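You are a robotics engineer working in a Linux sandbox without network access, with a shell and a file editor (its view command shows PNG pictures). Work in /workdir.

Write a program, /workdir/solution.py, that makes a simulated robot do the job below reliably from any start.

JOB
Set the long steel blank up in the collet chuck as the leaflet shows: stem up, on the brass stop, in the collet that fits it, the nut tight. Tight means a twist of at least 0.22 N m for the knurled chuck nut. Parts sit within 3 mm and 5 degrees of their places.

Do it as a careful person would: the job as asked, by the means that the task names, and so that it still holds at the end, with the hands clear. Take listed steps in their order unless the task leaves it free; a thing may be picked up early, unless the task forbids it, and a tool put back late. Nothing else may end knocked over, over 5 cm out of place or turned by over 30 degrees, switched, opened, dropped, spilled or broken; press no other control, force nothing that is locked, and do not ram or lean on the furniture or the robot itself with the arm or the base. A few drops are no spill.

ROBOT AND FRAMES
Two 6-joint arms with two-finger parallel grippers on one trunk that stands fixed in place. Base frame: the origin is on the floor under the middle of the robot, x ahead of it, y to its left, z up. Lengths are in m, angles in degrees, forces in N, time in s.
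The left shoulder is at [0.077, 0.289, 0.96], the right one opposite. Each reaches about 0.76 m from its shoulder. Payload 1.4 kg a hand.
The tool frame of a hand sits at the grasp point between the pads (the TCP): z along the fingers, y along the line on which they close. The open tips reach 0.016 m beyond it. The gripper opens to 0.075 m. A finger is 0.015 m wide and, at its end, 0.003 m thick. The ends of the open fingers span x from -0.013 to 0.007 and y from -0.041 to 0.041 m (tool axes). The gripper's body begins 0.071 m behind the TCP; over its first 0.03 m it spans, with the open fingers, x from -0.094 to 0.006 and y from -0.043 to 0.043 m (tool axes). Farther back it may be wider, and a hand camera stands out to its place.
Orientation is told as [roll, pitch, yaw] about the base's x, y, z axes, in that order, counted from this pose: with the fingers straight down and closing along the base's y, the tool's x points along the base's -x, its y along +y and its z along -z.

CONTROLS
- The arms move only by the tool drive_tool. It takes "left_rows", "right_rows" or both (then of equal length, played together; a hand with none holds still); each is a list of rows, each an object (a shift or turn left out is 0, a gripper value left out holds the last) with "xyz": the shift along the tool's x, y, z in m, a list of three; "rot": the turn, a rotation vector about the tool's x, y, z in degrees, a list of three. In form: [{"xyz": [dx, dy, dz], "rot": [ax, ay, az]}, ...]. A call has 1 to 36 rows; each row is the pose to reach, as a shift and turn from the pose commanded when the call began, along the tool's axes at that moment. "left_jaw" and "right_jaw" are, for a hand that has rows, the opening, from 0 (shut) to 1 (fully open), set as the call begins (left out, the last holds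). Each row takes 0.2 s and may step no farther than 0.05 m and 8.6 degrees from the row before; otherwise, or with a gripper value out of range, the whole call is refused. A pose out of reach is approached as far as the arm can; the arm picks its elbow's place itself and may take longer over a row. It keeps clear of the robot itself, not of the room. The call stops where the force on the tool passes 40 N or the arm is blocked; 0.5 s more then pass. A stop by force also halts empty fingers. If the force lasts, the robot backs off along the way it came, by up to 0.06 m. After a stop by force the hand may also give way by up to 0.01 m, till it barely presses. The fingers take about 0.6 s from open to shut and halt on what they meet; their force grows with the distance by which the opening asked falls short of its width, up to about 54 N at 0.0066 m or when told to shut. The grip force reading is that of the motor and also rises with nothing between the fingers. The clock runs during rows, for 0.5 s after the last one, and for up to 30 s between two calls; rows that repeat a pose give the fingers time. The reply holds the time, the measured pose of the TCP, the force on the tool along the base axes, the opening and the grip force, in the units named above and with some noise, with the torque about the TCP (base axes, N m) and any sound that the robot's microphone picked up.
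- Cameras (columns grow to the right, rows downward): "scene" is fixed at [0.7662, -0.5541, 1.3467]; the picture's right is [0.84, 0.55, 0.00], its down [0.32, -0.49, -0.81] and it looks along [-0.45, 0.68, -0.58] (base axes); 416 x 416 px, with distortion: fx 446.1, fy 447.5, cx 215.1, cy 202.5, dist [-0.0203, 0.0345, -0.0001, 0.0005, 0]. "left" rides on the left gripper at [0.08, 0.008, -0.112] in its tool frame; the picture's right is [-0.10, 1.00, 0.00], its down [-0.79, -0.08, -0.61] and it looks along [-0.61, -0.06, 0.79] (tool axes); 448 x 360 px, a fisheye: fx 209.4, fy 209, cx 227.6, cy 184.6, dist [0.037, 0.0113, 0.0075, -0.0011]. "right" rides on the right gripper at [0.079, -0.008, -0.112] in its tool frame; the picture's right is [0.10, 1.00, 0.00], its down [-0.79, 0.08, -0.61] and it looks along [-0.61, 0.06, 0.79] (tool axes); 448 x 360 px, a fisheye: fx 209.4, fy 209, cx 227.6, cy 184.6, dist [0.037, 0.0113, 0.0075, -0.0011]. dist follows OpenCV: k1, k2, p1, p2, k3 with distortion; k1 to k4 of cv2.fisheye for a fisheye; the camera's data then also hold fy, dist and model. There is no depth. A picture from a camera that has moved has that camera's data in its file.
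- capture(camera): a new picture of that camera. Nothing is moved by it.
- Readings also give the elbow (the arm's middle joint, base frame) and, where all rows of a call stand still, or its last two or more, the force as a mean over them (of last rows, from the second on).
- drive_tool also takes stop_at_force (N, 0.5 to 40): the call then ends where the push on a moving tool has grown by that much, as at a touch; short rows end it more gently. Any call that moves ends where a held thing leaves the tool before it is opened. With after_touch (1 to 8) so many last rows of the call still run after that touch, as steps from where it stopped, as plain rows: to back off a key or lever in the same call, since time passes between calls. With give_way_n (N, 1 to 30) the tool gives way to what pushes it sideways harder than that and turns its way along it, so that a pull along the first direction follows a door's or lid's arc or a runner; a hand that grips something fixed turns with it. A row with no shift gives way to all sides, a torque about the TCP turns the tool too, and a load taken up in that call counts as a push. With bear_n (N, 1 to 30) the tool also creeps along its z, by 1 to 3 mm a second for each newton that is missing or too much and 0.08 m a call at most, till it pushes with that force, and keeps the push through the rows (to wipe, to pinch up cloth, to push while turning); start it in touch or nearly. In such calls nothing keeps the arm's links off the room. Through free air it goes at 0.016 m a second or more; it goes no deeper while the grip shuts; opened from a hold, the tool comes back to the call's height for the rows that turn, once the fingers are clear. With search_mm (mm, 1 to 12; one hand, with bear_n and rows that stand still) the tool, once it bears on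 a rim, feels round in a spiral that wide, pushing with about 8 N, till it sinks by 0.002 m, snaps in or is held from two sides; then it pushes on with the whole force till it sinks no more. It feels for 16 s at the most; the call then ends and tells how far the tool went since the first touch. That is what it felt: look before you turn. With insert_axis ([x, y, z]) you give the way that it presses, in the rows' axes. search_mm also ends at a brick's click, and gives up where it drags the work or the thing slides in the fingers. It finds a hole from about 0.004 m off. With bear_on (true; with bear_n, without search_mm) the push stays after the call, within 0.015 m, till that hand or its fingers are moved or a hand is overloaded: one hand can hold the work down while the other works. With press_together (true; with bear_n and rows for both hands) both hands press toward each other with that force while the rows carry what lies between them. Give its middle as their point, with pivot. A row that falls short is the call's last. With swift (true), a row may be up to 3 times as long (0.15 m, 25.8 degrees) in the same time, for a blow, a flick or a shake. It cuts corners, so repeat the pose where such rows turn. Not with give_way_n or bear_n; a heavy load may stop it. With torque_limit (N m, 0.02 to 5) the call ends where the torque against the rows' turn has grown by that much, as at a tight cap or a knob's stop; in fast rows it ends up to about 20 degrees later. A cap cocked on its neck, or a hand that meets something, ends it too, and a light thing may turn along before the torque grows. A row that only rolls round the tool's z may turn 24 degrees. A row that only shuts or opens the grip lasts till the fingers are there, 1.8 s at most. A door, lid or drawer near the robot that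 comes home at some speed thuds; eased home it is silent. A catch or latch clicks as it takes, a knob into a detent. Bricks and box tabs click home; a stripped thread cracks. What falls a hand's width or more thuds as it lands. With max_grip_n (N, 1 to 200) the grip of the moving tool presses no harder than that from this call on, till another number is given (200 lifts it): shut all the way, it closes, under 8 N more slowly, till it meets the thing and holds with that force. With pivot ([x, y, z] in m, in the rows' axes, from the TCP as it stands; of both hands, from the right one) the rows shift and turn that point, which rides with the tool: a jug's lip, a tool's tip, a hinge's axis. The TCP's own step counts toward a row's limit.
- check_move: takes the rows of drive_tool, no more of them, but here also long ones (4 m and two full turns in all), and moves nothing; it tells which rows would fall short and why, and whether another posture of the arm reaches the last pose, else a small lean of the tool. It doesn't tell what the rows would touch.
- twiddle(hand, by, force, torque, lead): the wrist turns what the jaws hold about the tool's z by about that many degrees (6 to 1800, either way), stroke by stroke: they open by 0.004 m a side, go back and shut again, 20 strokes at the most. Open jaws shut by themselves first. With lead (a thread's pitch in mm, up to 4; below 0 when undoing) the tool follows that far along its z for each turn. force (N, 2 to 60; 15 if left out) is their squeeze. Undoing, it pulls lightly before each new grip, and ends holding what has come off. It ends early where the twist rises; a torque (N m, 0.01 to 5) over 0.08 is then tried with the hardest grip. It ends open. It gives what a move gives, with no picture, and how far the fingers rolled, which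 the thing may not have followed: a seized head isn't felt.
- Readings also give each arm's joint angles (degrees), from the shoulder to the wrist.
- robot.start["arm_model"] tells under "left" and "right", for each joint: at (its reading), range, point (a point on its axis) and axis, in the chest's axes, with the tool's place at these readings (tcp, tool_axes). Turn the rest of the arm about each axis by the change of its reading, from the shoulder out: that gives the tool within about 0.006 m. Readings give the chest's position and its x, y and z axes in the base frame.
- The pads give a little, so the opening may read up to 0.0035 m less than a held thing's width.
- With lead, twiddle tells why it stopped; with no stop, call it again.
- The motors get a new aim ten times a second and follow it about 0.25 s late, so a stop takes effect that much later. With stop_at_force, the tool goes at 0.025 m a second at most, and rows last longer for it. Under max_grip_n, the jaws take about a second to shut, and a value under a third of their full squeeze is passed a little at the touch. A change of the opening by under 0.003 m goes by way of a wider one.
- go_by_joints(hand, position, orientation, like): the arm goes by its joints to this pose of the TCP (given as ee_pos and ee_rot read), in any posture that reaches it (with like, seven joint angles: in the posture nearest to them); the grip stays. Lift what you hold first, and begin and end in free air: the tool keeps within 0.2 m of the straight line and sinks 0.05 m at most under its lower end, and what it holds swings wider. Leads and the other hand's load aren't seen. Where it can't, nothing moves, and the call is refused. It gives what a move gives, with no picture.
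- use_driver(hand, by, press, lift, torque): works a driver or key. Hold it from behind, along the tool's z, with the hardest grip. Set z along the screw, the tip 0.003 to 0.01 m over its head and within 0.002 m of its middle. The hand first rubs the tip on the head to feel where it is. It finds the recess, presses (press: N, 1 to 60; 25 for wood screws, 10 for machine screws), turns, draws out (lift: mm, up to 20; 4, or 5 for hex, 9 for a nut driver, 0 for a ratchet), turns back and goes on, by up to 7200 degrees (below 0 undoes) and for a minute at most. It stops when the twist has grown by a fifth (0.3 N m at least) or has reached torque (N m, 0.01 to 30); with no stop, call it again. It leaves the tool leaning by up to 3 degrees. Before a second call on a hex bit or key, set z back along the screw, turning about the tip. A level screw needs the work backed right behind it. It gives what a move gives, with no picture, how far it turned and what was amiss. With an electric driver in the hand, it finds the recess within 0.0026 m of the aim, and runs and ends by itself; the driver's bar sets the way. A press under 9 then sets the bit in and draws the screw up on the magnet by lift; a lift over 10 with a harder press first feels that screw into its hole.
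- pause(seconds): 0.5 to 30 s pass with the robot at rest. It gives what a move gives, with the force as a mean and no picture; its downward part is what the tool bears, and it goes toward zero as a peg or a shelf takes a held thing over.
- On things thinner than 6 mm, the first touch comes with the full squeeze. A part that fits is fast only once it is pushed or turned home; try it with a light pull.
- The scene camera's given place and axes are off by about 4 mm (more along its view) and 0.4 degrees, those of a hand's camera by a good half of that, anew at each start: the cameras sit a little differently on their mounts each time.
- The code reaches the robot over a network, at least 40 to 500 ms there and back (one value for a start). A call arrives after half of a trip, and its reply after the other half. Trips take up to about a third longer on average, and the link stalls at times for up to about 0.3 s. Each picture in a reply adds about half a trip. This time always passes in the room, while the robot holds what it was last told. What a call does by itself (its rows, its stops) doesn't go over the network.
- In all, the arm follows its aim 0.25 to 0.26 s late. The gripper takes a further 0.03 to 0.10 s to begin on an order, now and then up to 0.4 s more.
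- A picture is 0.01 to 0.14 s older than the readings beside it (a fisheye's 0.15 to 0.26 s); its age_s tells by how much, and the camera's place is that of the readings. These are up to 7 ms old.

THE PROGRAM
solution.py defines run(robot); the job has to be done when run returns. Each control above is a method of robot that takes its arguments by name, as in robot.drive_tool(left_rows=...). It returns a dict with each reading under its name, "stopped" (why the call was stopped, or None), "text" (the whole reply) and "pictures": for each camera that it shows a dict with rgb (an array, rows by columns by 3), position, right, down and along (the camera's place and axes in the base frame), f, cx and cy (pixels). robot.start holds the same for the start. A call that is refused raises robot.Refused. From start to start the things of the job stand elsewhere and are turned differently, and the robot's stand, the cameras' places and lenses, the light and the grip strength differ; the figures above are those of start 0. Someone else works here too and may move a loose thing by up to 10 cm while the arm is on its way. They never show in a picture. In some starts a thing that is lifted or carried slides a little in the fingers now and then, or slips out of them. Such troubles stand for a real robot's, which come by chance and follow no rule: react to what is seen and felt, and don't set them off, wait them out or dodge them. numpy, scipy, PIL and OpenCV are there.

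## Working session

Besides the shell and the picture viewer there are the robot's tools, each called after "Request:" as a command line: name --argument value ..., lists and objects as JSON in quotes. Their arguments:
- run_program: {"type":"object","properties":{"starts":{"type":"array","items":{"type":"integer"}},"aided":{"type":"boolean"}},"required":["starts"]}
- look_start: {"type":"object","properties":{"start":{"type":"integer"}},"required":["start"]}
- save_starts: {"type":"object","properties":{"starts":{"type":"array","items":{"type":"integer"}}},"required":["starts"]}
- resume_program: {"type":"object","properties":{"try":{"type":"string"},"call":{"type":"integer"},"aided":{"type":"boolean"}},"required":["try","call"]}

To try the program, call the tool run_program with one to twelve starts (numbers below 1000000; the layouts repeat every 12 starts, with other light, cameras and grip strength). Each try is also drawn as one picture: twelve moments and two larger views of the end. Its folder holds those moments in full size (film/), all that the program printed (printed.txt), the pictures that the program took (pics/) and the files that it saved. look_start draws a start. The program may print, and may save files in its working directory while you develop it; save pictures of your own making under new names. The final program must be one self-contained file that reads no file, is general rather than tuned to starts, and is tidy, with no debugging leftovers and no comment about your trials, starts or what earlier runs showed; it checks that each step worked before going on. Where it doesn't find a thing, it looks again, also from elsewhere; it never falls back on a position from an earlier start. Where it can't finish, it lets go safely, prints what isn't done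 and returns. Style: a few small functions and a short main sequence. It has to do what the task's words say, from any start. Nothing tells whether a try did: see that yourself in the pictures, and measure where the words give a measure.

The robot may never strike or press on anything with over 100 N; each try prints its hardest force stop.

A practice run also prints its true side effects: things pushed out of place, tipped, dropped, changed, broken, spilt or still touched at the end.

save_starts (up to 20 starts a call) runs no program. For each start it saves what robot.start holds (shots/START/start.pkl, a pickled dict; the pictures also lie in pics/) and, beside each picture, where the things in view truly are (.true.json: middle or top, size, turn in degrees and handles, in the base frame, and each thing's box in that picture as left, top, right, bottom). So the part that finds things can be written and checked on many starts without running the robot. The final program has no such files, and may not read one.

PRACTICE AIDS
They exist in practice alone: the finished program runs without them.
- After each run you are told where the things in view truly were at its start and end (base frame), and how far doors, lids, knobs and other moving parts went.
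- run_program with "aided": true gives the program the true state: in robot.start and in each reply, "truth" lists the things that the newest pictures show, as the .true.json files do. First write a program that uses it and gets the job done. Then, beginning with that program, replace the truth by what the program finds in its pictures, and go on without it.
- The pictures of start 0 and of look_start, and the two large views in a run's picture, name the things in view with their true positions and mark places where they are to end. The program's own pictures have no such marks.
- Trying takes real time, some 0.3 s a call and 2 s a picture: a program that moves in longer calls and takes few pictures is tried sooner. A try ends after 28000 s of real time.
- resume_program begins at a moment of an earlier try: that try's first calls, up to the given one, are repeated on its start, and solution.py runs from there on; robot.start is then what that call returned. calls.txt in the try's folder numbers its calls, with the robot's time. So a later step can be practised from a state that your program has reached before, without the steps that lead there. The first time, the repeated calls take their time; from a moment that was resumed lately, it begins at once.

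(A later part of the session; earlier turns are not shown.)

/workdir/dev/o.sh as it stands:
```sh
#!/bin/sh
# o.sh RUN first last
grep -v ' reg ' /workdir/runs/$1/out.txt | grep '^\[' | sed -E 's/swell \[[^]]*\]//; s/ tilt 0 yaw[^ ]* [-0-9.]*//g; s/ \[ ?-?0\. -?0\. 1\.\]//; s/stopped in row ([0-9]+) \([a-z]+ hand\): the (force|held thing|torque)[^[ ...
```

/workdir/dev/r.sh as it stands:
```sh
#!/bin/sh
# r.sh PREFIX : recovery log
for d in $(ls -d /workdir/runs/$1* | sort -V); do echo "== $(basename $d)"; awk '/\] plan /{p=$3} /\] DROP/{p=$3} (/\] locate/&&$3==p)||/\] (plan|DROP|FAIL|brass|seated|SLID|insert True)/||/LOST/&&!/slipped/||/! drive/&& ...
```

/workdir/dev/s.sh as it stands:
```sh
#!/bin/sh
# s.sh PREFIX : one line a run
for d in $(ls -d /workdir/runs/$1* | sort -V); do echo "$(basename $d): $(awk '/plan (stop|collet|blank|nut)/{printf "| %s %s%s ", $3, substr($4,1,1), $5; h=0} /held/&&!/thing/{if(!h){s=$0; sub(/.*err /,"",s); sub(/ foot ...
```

Request:
run_program --starts '[25,26,27,28,29,30,31,32,33,34,35,36]' --aided true

```text
start 25: the program ran to its end; ended at 532 s after 269 calls; force stops 0; side effects: none; picture: runs/027_start25/film.png
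truly, at the start (base frame, m): depth stop middle [0.46, 0.155, 0.735], turned 83.0 degrees; red-ringed collet middle [0.499, 0.024, 0.738], turned 103.0 degrees; long steel blank middle [0.602, -0.035, 0.772], turned -47.0 degrees; knurled chuck nut middle [0.577, 0.071, 0.733], turned -178.0 degrees; yellow-ringed collet middle [0.276, 0.117, 0.748], turned -45.0 degrees; blue-ringed collet middle [0.364, 0.204, 0.748], turned -45.0 degrees; collet board middle [0.32, 0.161, 0.729], turned -45.0 degrees; collet chuck leaflet middle [0.601, 0.215, 0.867], turned -45.0 degrees; chuck parts board middle [0.554, -0.081, 0.732], turned -47.0 degrees; round nozzle middle [0.574, -0.185, 0.746], turned -45.0 degrees; coolant valve fitting middle [0.634, -0.125, 0.759], turned -45.0 degrees; two-way branch middle [0.625, -0.236, 0.752], turned -45.0 degrees; hose board middle [0.631, -0.179, 0.73], turned -45.0 degrees; short hose piece middle [0.689, -0.173, 0.751], turned -45.0 degrees
truly, at the end (base frame, m): long steel blank middle [0.396, 0.009, 0.812], turned -37.0 degrees; knurled chuck nut middle [0.395, 0.009, 0.797], turned 148.0 degrees; blue-ringed collet middle [0.364, 0.204, 0.748], turned -45.0 degrees; yellow-ringed collet middle [0.276, 0.117, 0.748], turned -45.0 degrees; collet board middle [0.32, 0.161, 0.729], turned -45.0 degrees
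The nut went down by 3.9 mm and bore 0.54 N m.

start 26: the program ran to its end; ended at 471 s after 267 calls; force stops 0; side effects: none; picture: runs/027_start26/film.png
truly, at the start (base frame, m): depth stop middle [0.395, -0.088, 0.735], turned -100.0 degrees; red-ringed collet middle [0.499, -0.007, 0.738], turned -52.0 degrees; long steel blank middle [0.622, 0.001, 0.772], turned -41.0 degrees; knurled chuck nut middle [0.488, 0.143, 0.733], turned -172.0 degrees; yellow-ringed collet middle [0.277, 0.117, 0.748], turned -45.0 degrees; blue-ringed collet middle [0.364, 0.204, 0.748], turned -45.0 degrees; collet board middle [0.32, 0.16, 0.729], turned -45.0 degrees; collet chuck leaflet middle [0.606, 0.218, 0.867], turned -46.0 degrees; round nozzle middle [0.574, -0.185, 0.746], turned -45.0 degrees; chuck parts board middle [0.578, -0.049, 0.732], turned -41.0 degrees; coolant valve fitting middle [0.634, -0.125, 0.759], turned -45.0 degrees; two-way branch middle [0.625, -0.236, 0.752], turned -45.0 degrees; hose board middle [0.631, -0.179, 0.73], turned -45.0 degrees; short hose piece middle [0.689, -0.173, 0.751], turned -45.0 degrees
truly, at the end (base frame, m): long steel blank middle [0.396, 0.009, 0.812], turned -51.0 degrees; knurled chuck nut middle [0.395, 0.009, 0.797], turned -155.0 degrees; blue-ringed collet middle [0.364, 0.204, 0.748], turned -45.0 degrees; yellow-ringed collet middle [0.277, 0.117, 0.748], turned -45.0 degrees; collet board middle [0.32, 0.16, 0.729], turned -45.0 degrees
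The nut went down by 4.0 mm and bore 0.51 N m.

start 27: the program ran to its end; ended at 563 s after 285 calls; force stops 0; side effects: none; picture: runs/027_start27/film.png
truly, at the start (base frame, m): depth stop middle [0.69, -0.039, 0.735], turned 109.0 degrees; red-ringed collet middle [0.408, 0.145, 0.738], turned -157.0 degrees; long steel blank middle [0.593, -0.019, 0.772], turned -45.0 degrees; knurled chuck nut middle [0.503, 0.086, 0.733], turned 49.0 degrees; blue-ringed collet middle [0.364, 0.204, 0.748], turned -45.0 degrees; yellow-ringed collet middle [0.276, 0.117, 0.748], turned -45.0 degrees; collet board middle [0.32, 0.161, 0.729], turned -45.0 degrees; collet chuck leaflet middle [0.608, 0.178, 0.867], turned -47.0 degrees; chuck parts board middle [0.547, -0.066, 0.732], turned -45.0 degrees; round nozzle middle [0.574, -0.185, 0.746], turned -45.0 degrees; coolant valve fitting middle [0.634, -0.125, 0.759], turned -45.0 degrees; two-way branch middle [0.625, -0.236, 0.752], turned -45.0 degrees; hose board middle [0.631, -0.179, 0.73], turned -45.0 degrees; short hose piece middle [0.689, -0.173, 0.751], turned -45.0 degrees
truly, at the end (base frame, m): long steel blank middle [0.395, 0.009, 0.812], turned -44.0 degrees; knurled chuck nut middle [0.395, 0.009, 0.796], turned -18.0 degrees; blue-ringed collet middle [0.364, 0.204, 0.748], turned -45.0 degrees; collet board middle [0.32, 0.161, 0.729], turned -45.0 degrees; yellow-ringed collet middle [0.276, 0.117, 0.748], turned -45.0 degrees
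The nut went down by 4.9 mm and bore 0.41 N m.

start 28: the program ran to its end; ended at 499 s after 257 calls; force stops 0; side effects: none; picture: runs/027_start28/film.png
truly, at the start (base frame, m): depth stop middle [0.571, 0.103, 0.735], turned 8.0 degrees; red-ringed collet middle [0.568, 0.183, 0.738], turned 120.0 degrees; long steel blank middle [0.624, -0.027, 0.772], turned -106.0 degrees; knurled chuck nut middle [0.433, 0.183, 0.738], turned 116.0 degrees; yellow-ringed collet middle [0.478, 0.287, 0.748], turned -90.0 degrees; round nozzle middle [0.475, -0.137, 0.746], turned -90.0 degrees; collet board middle [0.54, 0.287, 0.729], turned -90.0 degrees; two-way branch middle [0.475, -0.209, 0.752], turned -90.0 degrees; blue-ringed collet middle [0.602, 0.287, 0.748], turned -90.0 degrees; hose board middle [0.52, -0.173, 0.73], turned -90.0 degrees; coolant valve fitting middle [0.56, -0.137, 0.759], turned -90.0 degrees; chuck parts board middle [0.561, -0.009, 0.732], turned -106.0 degrees; short hose piece middle [0.565, -0.209, 0.751], turned -90.0 degrees
truly, at the end (base frame, m): long steel blank middle [0.487, 0.127, 0.812], turned -95.0 degrees; knurled chuck nut middle [0.486, 0.127, 0.797], turned 113.0 degrees; yellow-ringed collet middle [0.478, 0.287, 0.748], turned -90.0 degrees; two-way branch middle [0.475, -0.209, 0.752], turned -90.0 degrees
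The nut went down by 4.4 mm and bore 0.59 N m.

start 29: the program ran to its end; ended at 496 s after 254 calls; force stops 0; side effects: none; picture: runs/027_start29/film.png
truly, at the start (base frame, m): depth stop middle [0.447, -0.056, 0.735], turned -14.0 degrees; red-ringed collet middle [0.407, 0.113, 0.738], turned -1.0 degrees; long steel blank middle [0.575, -0.02, 0.772], turned -41.0 degrees; knurled chuck nut middle [0.469, 0.085, 0.733], turned 123.0 degrees; blue-ringed collet middle [0.364, 0.204, 0.748], turned -45.0 degrees; yellow-ringed collet middle [0.277, 0.117, 0.748], turned -45.0 degrees; collet board middle [0.32, 0.16, 0.729], turned -45.0 degrees; collet chuck leaflet middle [0.623, 0.191, 0.867], turned -45.0 degrees; chuck parts board middle [0.532, -0.071, 0.732], turned -41.0 degrees; round nozzle middle [0.574, -0.185, 0.746], turned -45.0 degrees; coolant valve fitting middle [0.634, -0.125, 0.759], turned -45.0 degrees; two-way branch middle [0.625, -0.236, 0.752], turned -45.0 degrees; hose board middle [0.631, -0.179, 0.73], turned -45.0 degrees; short hose piece middle [0.689, -0.173, 0.751], turned -45.0 degrees
truly, at the end (base frame, m): long steel blank middle [0.395, 0.009, 0.812], turned -31.0 degrees; knurled chuck nut middle [0.395, 0.009, 0.797], turned 109.0 degrees; blue-ringed collet middle [0.364, 0.204, 0.748], turned -45.0 degrees; collet board middle [0.32, 0.16, 0.729], turned -45.0 degrees; yellow-ringed collet middle [0.277, 0.117, 0.748], turned -45.0 degrees
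The nut went down by 4.6 mm and bore 0.60 N m.

start 30: the program ran to its end; ended at 562 s after 324 calls; force stops 0; side effects: none; picture: runs/027_start30/film.png
truly, at the start (base frame, m): depth stop middle [0.423, 0.444, 0.735], turned 109.0 degrees; red-ringed collet middle [0.427, 0.238, 0.738], turned -17.0 degrees; long steel blank middle [0.573, 0.371, 0.772], turned -38.0 degrees; knurled chuck nut middle [0.266, 0.356, 0.733], turned -51.0 degrees; yellow-ringed collet middle [0.241, 0.435, 0.748], turned -45.0 degrees; collet board middle [0.285, 0.479, 0.729], turned -45.0 degrees; blue-ringed collet middle [0.329, 0.522, 0.748], turned -45.0 degrees; collet chuck leaflet middle [0.565, 0.533, 0.867], turned -45.0 degrees; chuck parts board middle [0.533, 0.318, 0.732], turned -38.0 degrees; round nozzle middle [0.539, 0.133, 0.746], turned -45.0 degrees; two-way branch middle [0.59, 0.082, 0.752], turned -45.0 degrees; coolant valve fitting middle [0.599, 0.193, 0.759], turned -45.0 degrees; hose board middle [0.596, 0.139, 0.73], turned -45.0 degrees
truly, at the end (base frame, m): long steel blank middle [0.36, 0.328, 0.812], turned -36.0 degrees; knurled chuck nut middle [0.36, 0.327, 0.796], turned 115.0 degrees; yellow-ringed collet middle [0.241, 0.435, 0.748], turned -45.0 degrees; collet board middle [0.285, 0.479, 0.729], turned -45.0 degrees; blue-ringed collet middle [0.329, 0.522, 0.748], turned -45.0 degrees; collet chuck leaflet middle [0.565, 0.533, 0.867], turned -45.0 degrees; chuck parts board middle [0.533, 0.318, 0.732], turned -38.0 degrees
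The nut went down by 4.3 mm and bore 0.45 N m.

start 31: the program ran to its end; ended at 553 s after 282 calls; force stops 0; side effects: none; picture: runs/027_start31/film.png
truly, at the start (base frame, m): depth stop middle [0.373, -0.068, 0.735], turned -21.0 degrees; red-ringed collet middle [0.425, 0.209, 0.738], turned -24.0 degrees; long steel blank middle [0.599, -0.009, 0.772], turned -50.0 degrees; knurled chuck nut middle [0.473, 0.155, 0.733], turned -70.0 degrees; blue-ringed collet middle [0.364, 0.204, 0.748], turned -45.0 degrees; yellow-ringed collet middle [0.277, 0.117, 0.748], turned -45.0 degrees; collet board middle [0.32, 0.16, 0.729], turned -45.0 degrees; collet chuck leaflet middle [0.609, 0.198, 0.867], turned -46.0 degrees; chuck parts board middle [0.548, -0.052, 0.732], turned -50.0 degrees; round nozzle middle [0.574, -0.185, 0.746], turned -45.0 degrees; coolant valve fitting middle [0.634, -0.125, 0.759], turned -45.0 degrees
truly, at the end (base frame, m): long steel blank middle [0.396, 0.009, 0.812], turned -40.0 degrees; knurled chuck nut middle [0.395, 0.009, 0.797], turned -116.0 degrees; blue-ringed collet middle [0.364, 0.204, 0.748], turned -45.0 degrees; collet board middle [0.32, 0.16, 0.729], turned -45.0 degrees; yellow-ringed collet middle [0.277, 0.117, 0.748], turned -45.0 degrees
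the nut slipped out of the fingers
The nut went down by 4.3 mm and bore 0.63 N m.

start 32: the program ran to its end; ended at 513 s after 265 calls; force stops 0; side effects: none; picture: runs/027_start32/film.png
truly, at the start (base frame, m): depth stop middle [0.338, 0.073, 0.735], turned 33.0 degrees; red-ringed collet middle [0.634, 0.027, 0.738], turned -115.0 degrees; long steel blank middle [0.563, -0.018, 0.772], turned -48.0 degrees; knurled chuck nut middle [0.506, 0.132, 0.733], turned 42.0 degrees; yellow-ringed collet middle [0.277, 0.117, 0.748], turned -45.0 degrees; blue-ringed collet middle [0.364, 0.204, 0.748], turned -45.0 degrees; collet board middle [0.32, 0.16, 0.729], turned -45.0 degrees; chuck parts board middle [0.514, -0.062, 0.732], turned -48.0 degrees; round nozzle middle [0.574, -0.185, 0.746], turned -45.0 degrees; collet chuck leaflet middle [0.601, 0.215, 0.867], turned -45.0 degrees; coolant valve fitting middle [0.634, -0.125, 0.759], turned -45.0 degrees; two-way branch middle [0.625, -0.236, 0.752], turned -45.0 degrees; hose board middle [0.631, -0.179, 0.73], turned -45.0 degrees; short hose piece middle [0.689, -0.173, 0.751], turned -45.0 degrees
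truly, at the end (base frame, m): long steel blank middle [0.395, 0.01, 0.812], turned -38.0 degrees; knurled chuck nut middle [0.395, 0.009, 0.797], turned 19.0 degrees; blue-ringed collet middle [0.364, 0.204, 0.748], turned -45.0 degrees; collet board middle [0.32, 0.16, 0.729], turned -45.0 degrees; yellow-ringed collet middle [0.277, 0.117, 0.748], turned -45.0 degrees
The nut went down by 3.5 mm and bore 0.41 N m.

start 33: the program ran to its end; ended at 833 s after 481 calls; force stops 1, the hardest at 42 N; side effects: none; picture: runs/027_start33/film.png
truly, at the start (base frame, m): depth stop middle [0.494, 0.047, 0.735], turned -75.0 degrees; red-ringed collet middle [0.395, 0.13, 0.738], turned 58.0 degrees; long steel blank middle [0.587, 0.038, 0.772], turned -43.0 degrees; knurled chuck nut middle [0.685, -0.032, 0.733], turned 93.0 degrees; yellow-ringed collet middle [0.277, 0.117, 0.748], turned -45.0 degrees; blue-ringed collet middle [0.364, 0.204, 0.748], turned -45.0 degrees; collet board middle [0.32, 0.16, 0.729], turned -45.0 degrees; collet chuck leaflet middle [0.598, 0.213, 0.867], turned -44.0 degrees; round nozzle middle [0.574, -0.185, 0.746], turned -45.0 degrees; chuck parts board middle [0.542, -0.01, 0.732], turned -43.0 degrees; coolant valve fitting middle [0.634, -0.125, 0.759], turned -45.0 degrees; two-way branch middle [0.625, -0.236, 0.752], turned -45.0 degrees; hose board middle [0.631, -0.179, 0.73], turned -45.0 degrees; short hose piece middle [0.689, -0.173, 0.751], turned -45.0 degrees
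truly, at the end (base frame, m): depth stop middle [0.395, 0.009, 0.755], turned -19.0 degrees; red-ringed collet middle [0.503, 0.196, 0.731], turned 120.0 degrees; long steel blank middle [0.587, 0.038, 0.772], turned -43.0 degrees; knurled chuck nut middle [0.685, -0.032, 0.733], turned 93.0 degrees; blue-ringed collet middle [0.379, 0.224, 0.748], turned -45.0 degrees; yellow-ringed collet middle [0.291, 0.136, 0.748], turned -42.0 degrees; collet board middle [0.335, 0.18, 0.729], turned -45.0 degrees
the stop slipped out of the fingers
the stop is not where it was
the collet slipped out of the fingers
the collet slipped out of the fingers
the collet slipped out of the fingers
Stopped, since the arm was stopped on its way: stopped in row 14 (right hand): the force on the tool passed its limit at 42 N (the readings are from after the stop); the commanded pose is now the measured one. Not done: the collet is not on the chuck, the blank is not on the chuck, the nut is not on the chuck, the nut is not tight.

start 34: the program ran to its end; ended at 485 s after 272 calls; force stops 0; side effects: none; picture: runs/027_start34/film.png
truly, at the start (base frame, m): depth stop middle [0.43, 0.167, 0.735], turned -132.0 degrees; red-ringed collet middle [0.479, 0.205, 0.738], turned -130.0 degrees; long steel blank middle [0.563, 0.055, 0.772], turned -25.0 degrees; knurled chuck nut middle [0.679, -0.024, 0.733], turned -113.0 degrees; blue-ringed collet middle [0.364, 0.204, 0.748], turned -45.0 degrees; yellow-ringed collet middle [0.277, 0.117, 0.748], turned -45.0 degrees; collet board middle [0.32, 0.16, 0.729], turned -45.0 degrees; collet chuck leaflet middle [0.601, 0.215, 0.867], turned -45.0 degrees; chuck parts board middle [0.535, -0.004,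 0.732], turned -25.0 degrees; round nozzle middle [0.574, -0.185, 0.746], turned -45.0 degrees; two-way branch middle [0.625, -0.236, 0.752], turned -45.0 degrees
truly, at the end (base frame, m): red-ringed collet middle [0.395, 0.009, 0.788], turned -146.0 degrees; long steel blank middle [0.395, 0.01, 0.812], turned -43.0 degrees; knurled chuck nut middle [0.395, 0.009, 0.796], turned 169.0 degrees; blue-ringed collet middle [0.364, 0.204, 0.748], turned -45.0 degrees; yellow-ringed collet middle [0.277, 0.117, 0.748], turned -45.0 degrees; collet board middle [0.32, 0.16, 0.729], turned -45.0 degrees
The nut went down by 5.2 mm and bore 0.39 N m.

start 35: the program ran to its end; ended at 560 s after 327 calls; force stops 0; side effects: none; picture: runs/027_start35/film.png
truly, at the start (base frame, m): depth stop middle [0.487, 0.136, 0.735], turned -63.0 degrees; red-ringed collet middle [0.561, 0.156, 0.738], turned -172.0 degrees; long steel blank middle [0.654, -0.087, 0.772], turned -84.0 degrees; knurled chuck nut middle [0.604, 0.038, 0.733], turned -17.0 degrees; yellow-ringed collet middle [0.478, 0.237, 0.748], turned -90.0 degrees; round nozzle middle [0.475, -0.187, 0.746], turned -90.0 degrees; two-way branch middle [0.475, -0.259, 0.752], turned -90.0 degrees; collet board middle [0.54, 0.237, 0.729], turned -90.0 degrees; coolant valve fitting middle [0.56, -0.187, 0.759], turned -90.0 degrees; hose board middle [0.52, -0.223, 0.73], turned -90.0 degrees; blue-ringed collet middle [0.602, 0.237, 0.748], turned -90.0 degrees; short hose piece middle [0.565, -0.259, 0.751], turned -90.0 degrees; chuck parts board middle [0.588, -0.094, 0.732], turned -84.0 degrees
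truly, at the end (base frame, m): long steel blank middle [0.486, 0.077, 0.812], turned -71.0 degrees; knurled chuck nut middle [0.486, 0.077, 0.796], turned -89.0 degrees; two-way branch middle [0.475, -0.259, 0.752], turned -90.0 degrees; yellow-ringed collet middle [0.478, 0.237, 0.748], turned -90.0 degrees; round nozzle middle [0.475, -0.187, 0.746], turned -90.0 degrees
the collet slipped out of the fingers
the nut is not where it was
The nut went down by 4.1 mm and bore 0.44 N m.

start 36: the program ran to its end; ended at 498 s after 263 calls; force stops 0; side effects: none; picture: runs/027_start36/film.png
truly, at the start (base frame, m): depth stop middle [0.583, -0.093, 0.735], turned 144.0 degrees; red-ringed collet middle [0.455, 0.123, 0.738], turned -141.0 degrees; long steel blank middle [0.579, -0.004, 0.772], turned -38.0 degrees; knurled chuck nut middle [0.489, 0.046, 0.733], turned 11.0 degrees; yellow-ringed collet middle [0.277, 0.117, 0.748], turned -45.0 degrees; collet board middle [0.32, 0.16, 0.729], turned -45.0 degrees; blue-ringed collet middle [0.364, 0.204, 0.748], turned -45.0 degrees; chuck parts board middle [0.538, -0.055, 0.732], turned -38.0 degrees; round nozzle middle [0.574, -0.185, 0.746], turned -45.0 degrees; coolant valve fitting middle [0.634, -0.125, 0.759], turned -45.0 degrees; two-way branch middle [0.625, -0.236, 0.752], turned -45.0 degrees; collet chuck leaflet middle [0.606, 0.169, 0.867], turned -42.0 degrees; hose board middle [0.631, -0.179, 0.73], turned -45.0 degrees; short hose piece middle [0.689, -0.173, 0.751], turned -45.0 degrees
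truly, at the end (base frame, m): long steel blank middle [0.395, 0.009, 0.812], turned -35.0 degrees; knurled chuck nut middle [0.395, 0.009, 0.796], turned -118.0 degrees; blue-ringed collet middle [0.364, 0.204, 0.748], turned -45.0 degrees; yellow-ringed collet middle [0.277, 0.117, 0.748], turned -45.0 degrees; collet board middle [0.32, 0.16, 0.729], turned -45.0 degrees
The nut went down by 4.7 mm and bore 0.46 N m.
```

```bash
cd /workdir/dev; sh r.sh 027_start33; sh s.sh 027
```

```text
== 027_start33
[32] plan stop left 0 [0.27 0. ] roll 5 spare 18 
[57] plan stop left 5 [0.49 0.16] roll 0 spare 18 
[90] locate stop 0.73 [445.6 35.4 730.8] [-0.37 -0.93 0. ] stop:[441. 36. 734.] tilt 122
[90] plan stop right -55 [13.67 9.41] roll 20 spare 9 
[123] LOST the stop is not where it was
[135] locate stop 0.37 [443.3 45.2 730.3] [-0.37 -0.93 0. ] stop:[441. 36. 734.] tilt 122
[146] locate stop 0.71 [444.1 35.6 732.6] [-0.52 -0.67 0.53] stop:[441. 36. 734.] tilt 122
[146] plan stop right -50 [9.31 5.43] roll -8 spare 18 
[176] held stop err [ 2.1 -0.4 -2. ] tilt 1.4 177
[193] brass 1.0 [-0.03 -0.03 1. ]
[193] plan collet left 0 [0.15 0. ] roll -1 spare 18 
[228] locate collet 0.73 [401.2 136.7 729.9] [0.36 0.92 0.12] collet:[398. 137. 731.] tilt 81
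[228] plan collet left -75 [9.01 0.49] roll 0 spare 18 ('VIA', ([[-0.86, 0.5 , 0.14], [ 0.46, 0.09, 0.73]]))
[255] locate collet 0.74 [398.9 135.6 730.9] [0.43 0.89 0.13] collet:[396. 136. 731.] tilt 82
[255] plan collet left -75 [9.05 0.53] roll 0 spare 18 ('VIA', ([[-0.86, 0.5 , 0.14], [ 0.49, 0.05, 0.73]]))
[288] locate collet 0.72 [478.3 62.7 731.8] [-0.86 0.5 0.12] collet:[476. 63. 731.] tilt 82
[288] plan collet left -45 [3.52 0. ] roll 0 spare 18 
[323] locate collet 0.57 [440.1 85.9 731.4] [ 0.56 -0.82 0.13] collet:[437. 86. 731.] tilt 81
[323] plan collet right -45 [5.31 1.77] roll 0 spare 18 
[367] held collet err [-0.4 -0.1 3.6] tilt 27.3 24
[445] SLID
[470] ! drive_tool stopped in row 14 (right hand): the force on the tool passed its limit at 42 N (the readings are from
027_start25: | stop l5 [-0.2 1.4 -0.5] tilt 0.2 0 | collet l15 [ 0. 0.7 -0.6] tilt 0.4 0 | blank r35 [0.2 0.4 0.4] tilt 0.2 0 ![157] BLOCK[157] | nut l25 [-0.6 1.2 0.6] tilt 0.2 0 
027_start26: | stop r0 SLID[78] [ 1.1 -0.4 0.6] tilt 1.0 0 | collet r0 [ 0.8 -0.6 0.8] tilt 0.6 2 | blank l40 [-1.5 0.1 1.3] tilt 0.4 1 | nut l0 SLID[191] [-0.2 0.6 0.5] tilt 3.0 0 
027_start27: | stop r50 SLID[85] [-0.1 -0.2 -0.6] tilt 3.5 0 | collet l0 [-0.4 2.3 1.2] tilt 0.3 0 | blank r30 [-0.7 -0.4 0.9] tilt 0.6 0 | nut l0 [-0.3 0.8 -0.1] tilt 0.6 0 
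027_start28: | stop l20 [0.1 0.7 0.7] tilt 0.3 1 | collet l15 [0.1 1. 0.8] tilt 0.8 0 | blank r35 [-0. -1.5 1.4] tilt 1.0 0 SLID[140] ![144] BLOCK[144] SLID[153] | nut l10 [1. 0.7 0.7] tilt 0.1 1 
027_start29: | stop r0 [ 0.5 -0.7 0.5] tilt 0.4 0 SLID[81] | collet l0 [-0.3 0.4 0.5] tilt 0.3 1 | blank r25 [ 0. -0.6 1.2] tilt 0.5 0 | nut l0 [0.4 0.8 0.1] tilt 0.6 0 
027_start30: | stop l0 [ 0.4 1.7 -0.6] tilt 0.5 1 | collet l0 [0.3 1.3 0.8] tilt 0.2 1 | blank l0 [ 0.8 1.3 -0.1] tilt 0.3 0 SLID[116] SLID[119] ![129] BLOCK[129] ![139] BLOCK[139] SLID[148] ![152] BLOCK[152] ![162] BLOCK[162] | blank l-45 [ 1.2 2.2 -0.6] tilt 0.5 1 | nut l0 [ 2.8 1.7 -1.7] tilt 0.4 0 
027_start31: | stop l0 [-0.7 0.6 -0.5] tilt 0.3 0 | collet l0 [-0.7 0.5 0.7] tilt 1.0 1 | blank r35 [-0.8 -1.1 0.7] tilt 0.1 0 | nut l0 ![171] LOST[172] | nut l-15 [ 0.8 -0. 0.4] tilt 1.7 0 SLID[211] 
027_start32: | stop r0 [ 1. 0.7 -0.8] tilt 0.3 0 | collet l40 SLID[114] [ 0.6 1. -0.7] tilt 2.2 0 | blank r20 [-0.4 -1.1 2.3] tilt 0.5 0 | nut l0 [0.2 0.8 0.9] tilt 0.7 0 
027_start33: | stop l0 | stop l5 ![75] LOST[76] | stop r-55 LOST[123] | stop r-50 [ 2.1 -0.4 -2. ] tilt 1.4 177 | collet l0 ![215] LOST[216] | collet l-75 ![243] LOST[244] | collet l-75 | collet l-45 ![307] LOST[308] | collet r-45 [-0.4 -0.1 3.6] tilt 27.3 24 SLID[445] ![470] 
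027_start34: | stop l0 [-0.8 -0. 0.4] tilt 0.5 1 SLID[56] | collet l0 [-0.4 0.1 1.3] tilt 0.2 0 | blank l20 [-0.5 1. -0.4] tilt 0.2 0 | nut r50 SLID[189] [ 0.8 0.7 -0.1] tilt 1.6 0 
027_start35: | stop l5 [ 2. 0.2 -0.3] tilt 0.0 1 | collet l5 ![82] LOST[83] | collet l10 [0.1 1.1 0.4] tilt 1.3 0 | blank r35 SLID[174] [ 3. 1.1 -1.3] tilt 2.4 1 | nut l30 LOST[204] | nut r25 [ 2. -0.6 1. ] tilt 1.0 1 
027_start36: | stop r25 [-0.4 -1.5 1.2] tilt 0.2 1 | collet l5 [-0.7 0.8 -0.2] tilt 0.2 0 | blank r30 SLID[145] [-1.2 -2.4 2.3] tilt 1.4 1 | nut l10 [-1. 0.2 -0.2] tilt 0.6 0 
```

View /workdir/runs/027_start33/film.png

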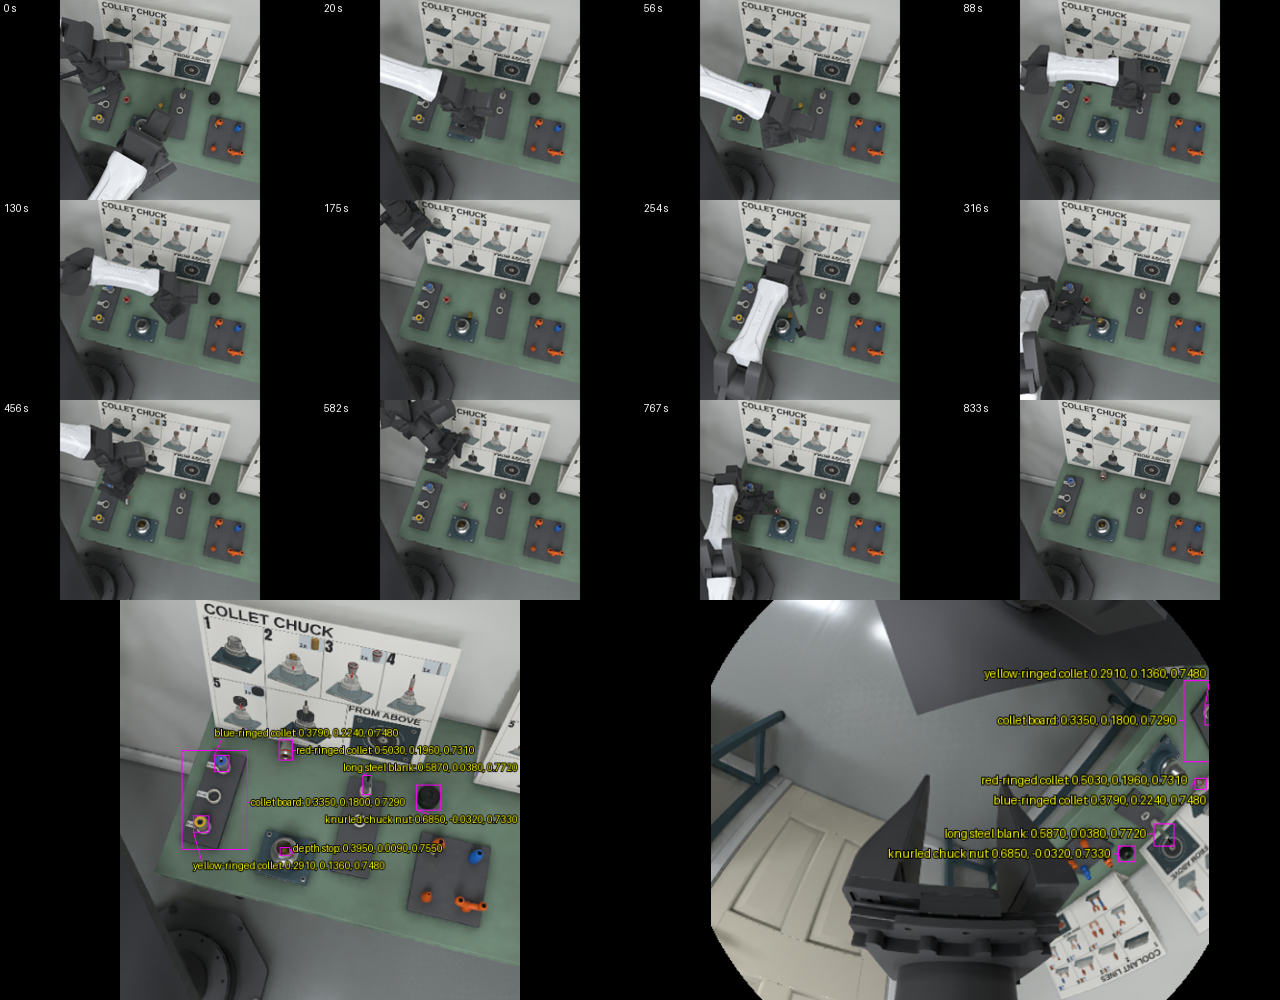

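```bash
cd /workdir/dev; sh o.sh 027_start33 323 481 | grep -v 'spot\|fit_views' | cut -c1-150 | awk 'NR<=75'
```

```text
[323] fit collet 0.64 mid [437.8 88.6 733. ] d [ -1. -0.1 -1.8 -12.4 4.2]  collet:[437. 86. 731.] tilt 81 yaw -153.0
[323] fit collet 0.54 mid [440.1 84.2 730.6] d [ 2.3 1.7 2.4 -15.8 5.6]  collet:[437. 86. 731.] tilt 81 yaw -153.0
[323] fit collet 0.64 mid [440.1 85.2 731.9] d [ -0.1 2.5 1.6 -18.9 0.6]  collet:[437. 86. 731.] tilt 81 yaw -153.0
[323] fit collet 0.71 mid [440.1 86. 731.5] d [ 0.1 3. 0.7 -19.8 0.3]  collet:[437. 86. 731.] tilt 81 yaw -153.0
[323] conform collet 0.1 [ 0.1 3. 0.7 -19.8 0.3]
[323] fit collet 0.65 mid [436.8 91.2 735. ] d [ 5.8 0.6 -6.9 0.7 1.9]  collet:[437. 86. 731.] tilt 81 yaw -153.0
[323] fit collet 0.58 mid [440.1 84.3 731.1] d [11. 0.8 0.2 -2.8 3.1]  collet:[437. 86. 731.] tilt 81 yaw -153.0
[323] fit collet 0.75 mid [440. 85.2 732.1] d [ 9.2 1.6 -0.6 -5.1 -0.5]  collet:[437. 86. 731.] tilt 81 yaw -153.0
[323] fit collet 0.75 mid [440.2 85.9 731.7] d [ 9.4 2.2 -1.2 -5.7 -0.6]  collet:[437. 86. 731.] tilt 81 yaw -153.0
[323] conform collet 20.8 [ 9.4 2.2 -1.2 -5.7 -0.6]
[323] fit collet 0.66 mid [437.9 88.1 732.6] d [-0.5 -1.3 -2.9 3.8 4.1]  collet:[437. 86. 731.] tilt 81 yaw -153.0
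[323] fit collet 0.65 mid [440.4 84.2 730.6] d [ 2.4 -1.1 1.3 1.5 5. ]  collet:[437. 86. 731.] tilt 81 yaw -153.0
[323] fit collet 0.73 mid [440.2 85.4 731.8] d [ 0.3 -0.3 0.5 -0.2 1.3]  collet:[437. 86. 731.] tilt 81 yaw -153.0
[323] fit collet 0.75 mid [440.4 86.1 731.4] d [ 0.5 0.4 -0.1 -0.7 0.9]  collet:[437. 86. 731.] tilt 81 yaw -153.0
[323] fit collet 0.13 mid [444.6 75.2 737.8] d [-0.4 2.1 -0.3 6.1 -4. ]  collet:[437. 86. 731.] tilt 81 yaw -153.0
[323] fit collet 0.16 mid [441.9 72.4 735.7] d [-4. -1.3 -2.6 9.1 -8.3]  collet:[437. 86. 731.] tilt 81 yaw -153.0
[323] fit collet 0.12 mid [445.5 76.3 738.3] d [1.4 2.8 0.1 7.8 0.4]  collet:[437. 86. 731.] tilt 81 yaw -153.0
[323] fit collet 0.15 mid [445. 71.9 737.9] d [-0. 0.8 -0.2 -3.5 -4.2]  collet:[437. 86. 731.] tilt 81 yaw -153.0
[323] conform collet 0.0 [0. 0. 0. 0. 0.]
[323] fit collet 0.14 mid [441. 77.7 747.1] d [-1. 2.2 -0.9 3. -3.9]  collet:[437. 86. 731.] tilt 81 yaw -153.0
[323] fit collet 0.13 mid [436.2 69.3 742.2] d [-6.8 -6.1 -6. 2.6 -8.8]  collet:[437. 86. 731.] tilt 81 yaw -153.0
[323] fit collet 0.12 mid [442.9 82.3 742.7] d [ 1.6 5.7 -5.4 8.7 -0.5]  collet:[437. 86. 731.] tilt 81 yaw -153.0
[323] fit collet 0.16 mid [443.4 77.6 748.8] d [ 0.5 1.6 0.6 5.6 -8.5]  collet:[437. 86. 731.] tilt 81 yaw -153.0
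[323] conform collet 0.0 [0. 0. 0. 0. 0.]
[323] fit collet 0.24 mid [433.1 83.3 744.8] d [ 2.4 -3.5 2.9 14. -2.8]  collet:[437. 86. 731.] tilt 81 yaw -153.0
[323] fit collet 0.22 mid [443.5 75. 755.8] d [ -4.9 -5.3 -8.6 -17.8 12. ]  collet:[437. 86. 731.] tilt 81 yaw -153.0
[323] fit collet 0.37 mid [439.5 94.8 748.4] d [-3.3 10.5 -0.4 2.2 -0.1]  collet:[437. 86. 731.] tilt 81 yaw -153.0
[323] conform collet 0.0 [0. 0. 0. 0. 0.]
[323] fit collet 0.3 mid [439.6 91.5 729.9] d [1.2 7.4 8. 5.7 3.3]  collet:[437. 86. 731.] tilt 81 yaw -153.0
[323] fit collet 0.23 mid [438.5 84.1 737.9] d [ 0.9 -1.3 -0.2 12.4 -3.6]  collet:[437. 86. 731.] tilt 81 yaw -153.0
[323] fit collet 0.3 mid [442.4 93.8 738.5] d [-2.1 10.3 -0.5 3. 0.9]  collet:[437. 86. 731.] tilt 81 yaw -153.0
[323] conform collet 0.0 [0. 0. 0. 0. 0.]
[323] fit collet 0.65 mid [437.7 88.8 733.1] d [ -1.3 -0.3 -1.9 -11.7 3.6]  collet:[437. 86. 731.] tilt 81 yaw -153.0
[323] fit collet 0.51 mid [439.9 84.1 730.5] d [ 2.4 1.3 2.5 -14.7 5.9]  collet:[437. 86. 731.] tilt 81 yaw -153.0
[323] fit collet 0.56 mid [440. 85.1 731.8] d [ 0. 2.3 1.7 -18.2 0.7]  collet:[437. 86. 731.] tilt 81 yaw -153.0
[323] fit collet 0.7 mid [440.1 86. 731.4] d [ 0.2 2.8 0.8 -19.3 0.3]  collet:[437. 86. 731.] tilt 81 yaw -153.0
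[323] conform collet 0.1 [ 0.2 2.8 0.8 -19.3 0.3]
[323] locate collet 0.57 [440.1 85.9 731.4] [ 0.56 -0.82 0.13] collet:[437. 86. 731.] tilt 81 yaw -153.0
[323] fit blank 0.55 mid [588.8 38.2 774. ] d [ 1.5 -0.8 1.5 -0.7 -0. ]  blank:[587. 38. 772.]
[323] fit blank 0.52 mid [587.4 39.4 774.3] d [-0.1 0.4 1.8 -1. -0.5]  blank:[587. 38. 772.]
[323] fit blank 0.53 mid [587.6 39.1 773.3] d [ 0.2 0.1 0.8 -1. -0.3]  blank:[587. 38. 772.]
[323] fit blank 0.64 mid [587.3 39.5 773.3] d [-0.1 0.5 0.8 -0.8 -0.2]  blank:[587. 38. 772.]
[323] conform blank 0.3 [-0.1 0.5 0.8 -0.8 -0.2]
[323] fit blank 0.24 mid [547.4 -3.1 770.7] d [-1.2 1.5 -1.8 0.7 0. ]  blank:[587. 38. 772.]
[323] fit blank 0.24 mid [549.8 -3.4 772.9] d [ 1.2 1.2 0.4 0.1 -0.1]  blank:[587. 38. 772.]
[323] fit blank 0.27 mid [547. -2.5 769.3] d [-1.6 2.2 -3.2 -0.6 0.4]  blank:[587. 38. 772.]
[323] fit blank 0.35 mid [547.4 -2.3 766.7] d [-1.2 2.3 -5.8 0.4 0.3]  blank:[587. 38. 772.]
[323] conform blank 0.0 [0. 0. 0. 0. 0.]
[323] locate blank 0.45 [592.4 38.3 772. ] [-0.01 0.02 1. ] blank:[587. 38. 772.]
[323] fit nut 0.83 mid [685.9 -30.4 735.2] d [ 1.4 -0.3 2.2 0.1 0.7]  nut:[685. -32. 733.]
[323] fit nut 0.88 mid [684.3 -29.9 737.2] d [-0.2 0.2 4.2 -0.2 0.9]  nut:[685. -32. 733.]
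[323] fit nut 0.88 mid [687.4 -31.5 734.2] d [ 2.8 -1.5 1.2 0.2 -0.2]  nut:[685. -32. 733.]
[323] fit nut 0.8 mid [686.7 -30.6 734.7] d [ 2.1 -0.5 1.7 0.4 0.5]  nut:[685. -32. 733.]
[323] conform nut 0.1 [ 2.1 -0.5 1.7 0.4 0.5]
[323] fit nut 0.45 mid [580.5 64.7 733.1] d [-2.1 -0.5 0. 9.6 14.7]  nut:[685. -32. 733.]
[323] fit nut 0.31 mid [585.1 60.1 730.1] d [ 2.4 -5.1 -2.9 8.9 13.3]  nut:[685. -32. 733.]
[323] fit nut 0.24 mid [583.8 61.2 731. ] d [ 1.1 -4. -2.1 10.4 13.9]  nut:[685. -32. 733.]
[323] fit nut 0.22 mid [583. 62.4 731.7] d [ 0.4 -2.8 -1.4 9.1 14.3]  nut:[685. -32. 733.]
[323] conform nut 34.3 [-2.1 -0.5 0. 9.6 14.7]
[323] fit nut 0.83 mid [686.3 -30.4 735. ] d [ 1.7 -0.3 2. -0.6 1.5]  nut:[685. -32. 733.]
[323] fit nut 0.88 mid [684.6 -30. 737. ] d [ 0.1 0.1 4. -0.8 1.5]  nut:[685. -32. 733.]
[323] fit nut 0.88 mid [687.5 -31.5 734.2] d [ 2.9 -1.5 1.2 -0.2 0.2]  nut:[685. -32. 733.]
[323] fit nut 0.8 mid [686.7 -30.6 734.7] d [ 2.2 -0.5 1.7 0. 0.8]  nut:[685. -32. 733.]
[323] conform nut 0.1 [ 2.2 -0.5 1.7 0. 0.8]
[323] locate nut 0.78 [686.7 -30.6 734.7] nut:[685. -32. 733.]
[323] plan collet right -45 [5.31 1.77] [36.77 78.47 33.88 66.39 37.22 85.08] roll 0 spare 18 
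[330] fit collet 0.88 mid [440.2 84.3 731.6] d [ 0.3 3.2 2.1 -22.6 0.6]  collet:[437. 86. 731.] tilt 81 yaw -153.0
[330] conform collet 0.2 [ 0.3 3.2 2.1 -22.6 0.6]
[333] fit collet 0.88 mid [440.1 84.5 731.3] d [ 0.4 3.1 1.9 -22.7 0. ]  collet:[437. 86. 731.] tilt 81 yaw -153.0
[333] conform collet 0.1 [ 0.4 3.1 1.9 -22.7 0. ]
[333] miss [8.47 3.39 2.59]
[336] fit collet 0.87 mid [439.4 84.3 731.3] d [ 0.4 2.4 1.9 -22.9 -0.1]  collet:[437. 86. 731.] tilt 81 yaw -153.0
[336] conform collet 0.1 [ 0.4 2.4 1.9 -22.9 -0.1]
[336] miss [6.16 1.56 0.72]
[339] fit collet 0.89 mid [439. 84.4 731.3] d [ 0.4 2.1 1.7 -23. -0. ]  collet:[437. 86. 731.] tilt 81 yaw -153.0
```

```bash
cd /workdir/dev; sh o.sh 027_start33 32 76 | grep -v 'spot\|fit_views' | cut -c1-150 | tail -32; cat tv.py | head -30
```

```text
[44] conform stop 0.1 [-1.5 0.2 -0.6 -0. -0.2]
[44] miss [ 13.67 -12.34 -0.38]
[47] fit stop 0.93 mid [498. 47. 734.6] d [-1.4 0.2 -0.4 -0. -0.1]  stop:[494. 47. 735.]
[47] conform stop 0.0 [-1.4 0.2 -0.4 -0. -0.1]
[47] miss [ 11.96 -10.94 0.27]
[50] fit stop 0.94 mid [498.2 47.3 734.6] d [-1.2 0.6 -0.4 -0. -0.1]  stop:[494. 47. 735.]
[50] conform stop 0.0 [-1.2 0.6 -0.4 -0. -0.1]
[50] miss [13.6 -8.42 2.34]
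[53] fit stop 0.87 mid [498.3 47.2 734.8] d [-1.1 0.5 -0.2 -0. -0.1]  stop:[494. 47. 735.]
[53] conform stop 0.0 [-1.1 0.5 -0.2 -0. -0.1]
[53] miss [15.94 -8.96 4.04]
[56] fit stop 0.97 mid [498.5 47.4 734.8] d [-1. 0.6 -0.2 -0. -0.1]  stop:[494. 47. 735.]
[56] conform stop 0.0 [-1. 0.6 -0.2 -0. -0.1]
[56] miss [17.09 -8.7 2.22]
[57] plan stop left 5 [0.49 0.16] [-31.83 74.1 38.62 66.18 -4.66 -41.78] roll 0 spare 18 
[60] fit stop 0.88 mid [498. 47.3 735.3] d [-1.5 0.5 0.3 -0. -0.1]  stop:[494. 47. 735.]
[60] conform stop 0.0 [-1.5 0.5 0.3 -0. -0.1]
[63] fit stop 0.94 mid [497.7 47.2 735.3] d [-1.7 0.4 0.3 -0. -0.1]  stop:[494. 47. 735.]
[63] conform stop 0.0 [-1.7 0.4 0.3 -0. -0.1]
[63] miss [ 0.86 -0.46 -1.11]
[66] fit stop 0.97 mid [497.7 47.2 735.1] d [-1.8 0.4 0.1 -0. -0.1]  stop:[494. 47. 735.]
[66] conform stop 0.0 [-1.8 0.4 0.1 -0. -0.1]
[69] fit stop 0.98 mid [497.8 47.3 735.1] d [-1.7 0.5 0.1 -0. -0.1]  stop:[494. 47. 735.]
[69] conform stop 0.0 [-1.7 0.5 0.1 -0. -0.1]
[69] miss [-1.13 0.04 0.83]
[72] fit stop 1.0 mid [497.8 47.3 735.1] d [-1.7 0.5 0.1 -0. -0.1]  stop:[494. 47. 735.]
[72] conform stop 0.0 [-1.7 0.5 0.1 -0. -0.1]
[72] miss [-1.04 0.11 0.81]
[73] width 15.100000000000001
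[75] ! drive_tool STOP(8 held thing) 
[76] LOST the stop slipped out of the fingers
[76] truth stop:[441. 36. 734.] tilt 122 yaw -78.0 collet:[395. 130. 738.] blank:[587. 38. 772.] nut:[685. -32. 733.]
# tv.py half cols  RUN:part:first:last ... : zooms at the true place of a part
from off import *
h,cols=int(sys.argv[1]),int(sys.argv[2]); tiles=[]
def true_place(b,L,i,name):
    T=truth(L,i); c=T['collet board']; ch=placed(pose(c['centre'],c['yaw']*DEG*Z),[0.160,-0.054,0])
    return np.array(T[TN[name]]['centre'])-np.r_[ch[:2],BENCH]+b.chuck(0)
for a in sys.argv[3:]:
    run,name,lo,hi=a.split(':'); b,V,L=load(run)
    for v in V:
        if int(lo)<=v.i<=int(hi) and 'est' in v.r:
            restore(b,v); c=v.pixels(true_place(b,L,int(hi),name),v.r['est']['hand']@v.r['est']['mount'])
            t=zoom(v,np.clip(c,0,440),h,h,min(8,950/h/cols),gain=1.2); cv2.putText(t,f"{run[9:]}:{v.i}",(2,14),0,.5,(0,255,255)); tiles.append(t)
mont(tiles,'/workdir/v/m.png',cols,1)
```

```bash
cd /workdir/dev; cat t26.py; python3 t26.py 027_start33 30 58 | cut -c1-200; sh o.sh 027_start33 33 44 | grep -v 'conform'
```

```text
from off import *
b,V,L=load(sys.argv[1])
for i in range(int(sys.argv[2]),int(sys.argv[3])+1):
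    n,kw,r=L[i-1]
    if n!='drive_tool': continue
    s='left' if 'left_rows' in kw else 'right'; R=kw[s+'_rows']
    print(i,s,len(R),np.array(R[-1]['xyz'])*1000,np.array(R[-1]['rot']),{k:v for k,v in kw.items() if 'rows' not in k},np.array(r[s+'_ee_pos'])*1000,r[s+'_ee_rot'],r[s+'_contact_force'],r[s+'_wrist_torque'],r[s+'_grip_width'],r['stopped'])
30 left 2 [-9.97  2.99 40.49] [ 0.1  -0.04 -0.46] {} [439.9 -26.9 858. ] [-1.4, -7.5, -34.1] [-6.1, 4.4, -0.3] [-0.04, -0.02, 0.02] 0.0749 None
33 left 10 [ 6.53 88.7  -2.16] [-4.73 -3.95 -0.47] {'left_jaw': 0.4613333333333333} [481.6  49.8 854.5] [3.2, -11.1, -33.6] [4.7, -2.4, -0.8] [0.01, 0.04, 0.04] 0.035 None
36 left 14 [23.25  1.15 53.36] [ 3.98 13.44  0.02] {} [474.3  62.  799.1] [-0.7, 2.0, -33.3] [1.3, -0.7, -1.5] [0.04, 0.03, 0.03] 0.035 None
39 left 7 [-0.74 -0.49  0.88] [-0.13 -0.14 -0.18] {'stop_at_force': 22} [473.7  62.3 797.8] [-0.6, 2.2, -33.4] [0.9, -0.6, -0.1] [0.01, 0.03, 0.0] 0.035 None
42 left 8 [ 0.76 -1.25 -0.15] [-0.11  0.2  -0.26] {'stop_at_force': 22} [475.   61.  799.7] [-0.6, 1.7, -33.0] [-1.0, 0.9, 0.7] [-0.02, -0.01, 0.02] 0.035 None
45 left 7 [-2.1  -0.2   0.23] [ 0.01 -0.5  -0.4 ] {'stop_at_force': 22} [476.5  60.1 798.4] [-0.6, 1.4, -32.6] [-0.2, 0.1, 1.6] [-0.03, -0.02, 0.02] 0.035 None
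48 left 6 [-0.48 -3.24  2.23] [-0.02  0.   -0.  ] {'stop_at_force': 22} [474.8  56.7 796.5] [-0.6, 1.4, -32.7] [-0.2, 0.4, 0.3] [0.0, -0.01, -0.01] 0.035 None
51 left 6 [-0.01 -0.35  0.22] [-0. -0.  0.] {'stop_at_force': 22} [472.7  57.  795.4] [-0.6, 1.9, -32.7] [0.6, 1.1, -1.6] [0.01, 0.01, -0.01] 0.035 None
54 left 7 [ 0.19  0.34 -1.12] [ 0. -0.  0.] {'stop_at_force': 22} [472.   57.2 797.3] [-0.6, 2.0, -32.7] [0.2, 0.2, -1.6] [0.02, 0.02, 0.01] 0.035 None
57 left 7 [-0.06  1.16  0.78] [ 0.   -0.01  0.  ] {'stop_at_force': 22} [473.2  57.2 798.3] [-0.6, 1.5, -32.6] [3.1, -2.0, 0.3] [0.0, 0.02, 0.0] 0.035 None
58 left 11 [  1.16   3.8  -62.16] [ 2.74 -4.49 41.3 ] {'left_jaw': 0.4613333333333333} [476.4  61.5 858.2] [-2.6, -4.2, -73.5] [6.3, -4.3, -0.1] [0.05, 0.03, 0.02] 0.035 None
[35] fit stop 0.92 mid [498.9 46.6 734.6] d [-1.5 0.3 -0.5 -3.6 -6.7]  stop:[494. 47. 735.]
[38] fit stop 0.9 mid [498.5 46.6 734.2] d [-1. -0.1 -0.8 -0.2 -0.3]  stop:[494. 47. 735.]
[38] miss [ 16.12 -12.36 0.75]
[41] fit stop 0.97 mid [498.5 46.6 734.5] d [-1. -0.2 -0.5 -0.1 -0.2]  stop:[494. 47. 735.]
[41] miss [ 16.65 -14.26 2.4 ]
[44] fit stop 0.97 mid [498. 47. 734.4] d [-1.5 0.2 -0.6 -0. -0.2]  stop:[494. 47. 735.]
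[44] miss [ 13.67 -12.34 -0.38]
```

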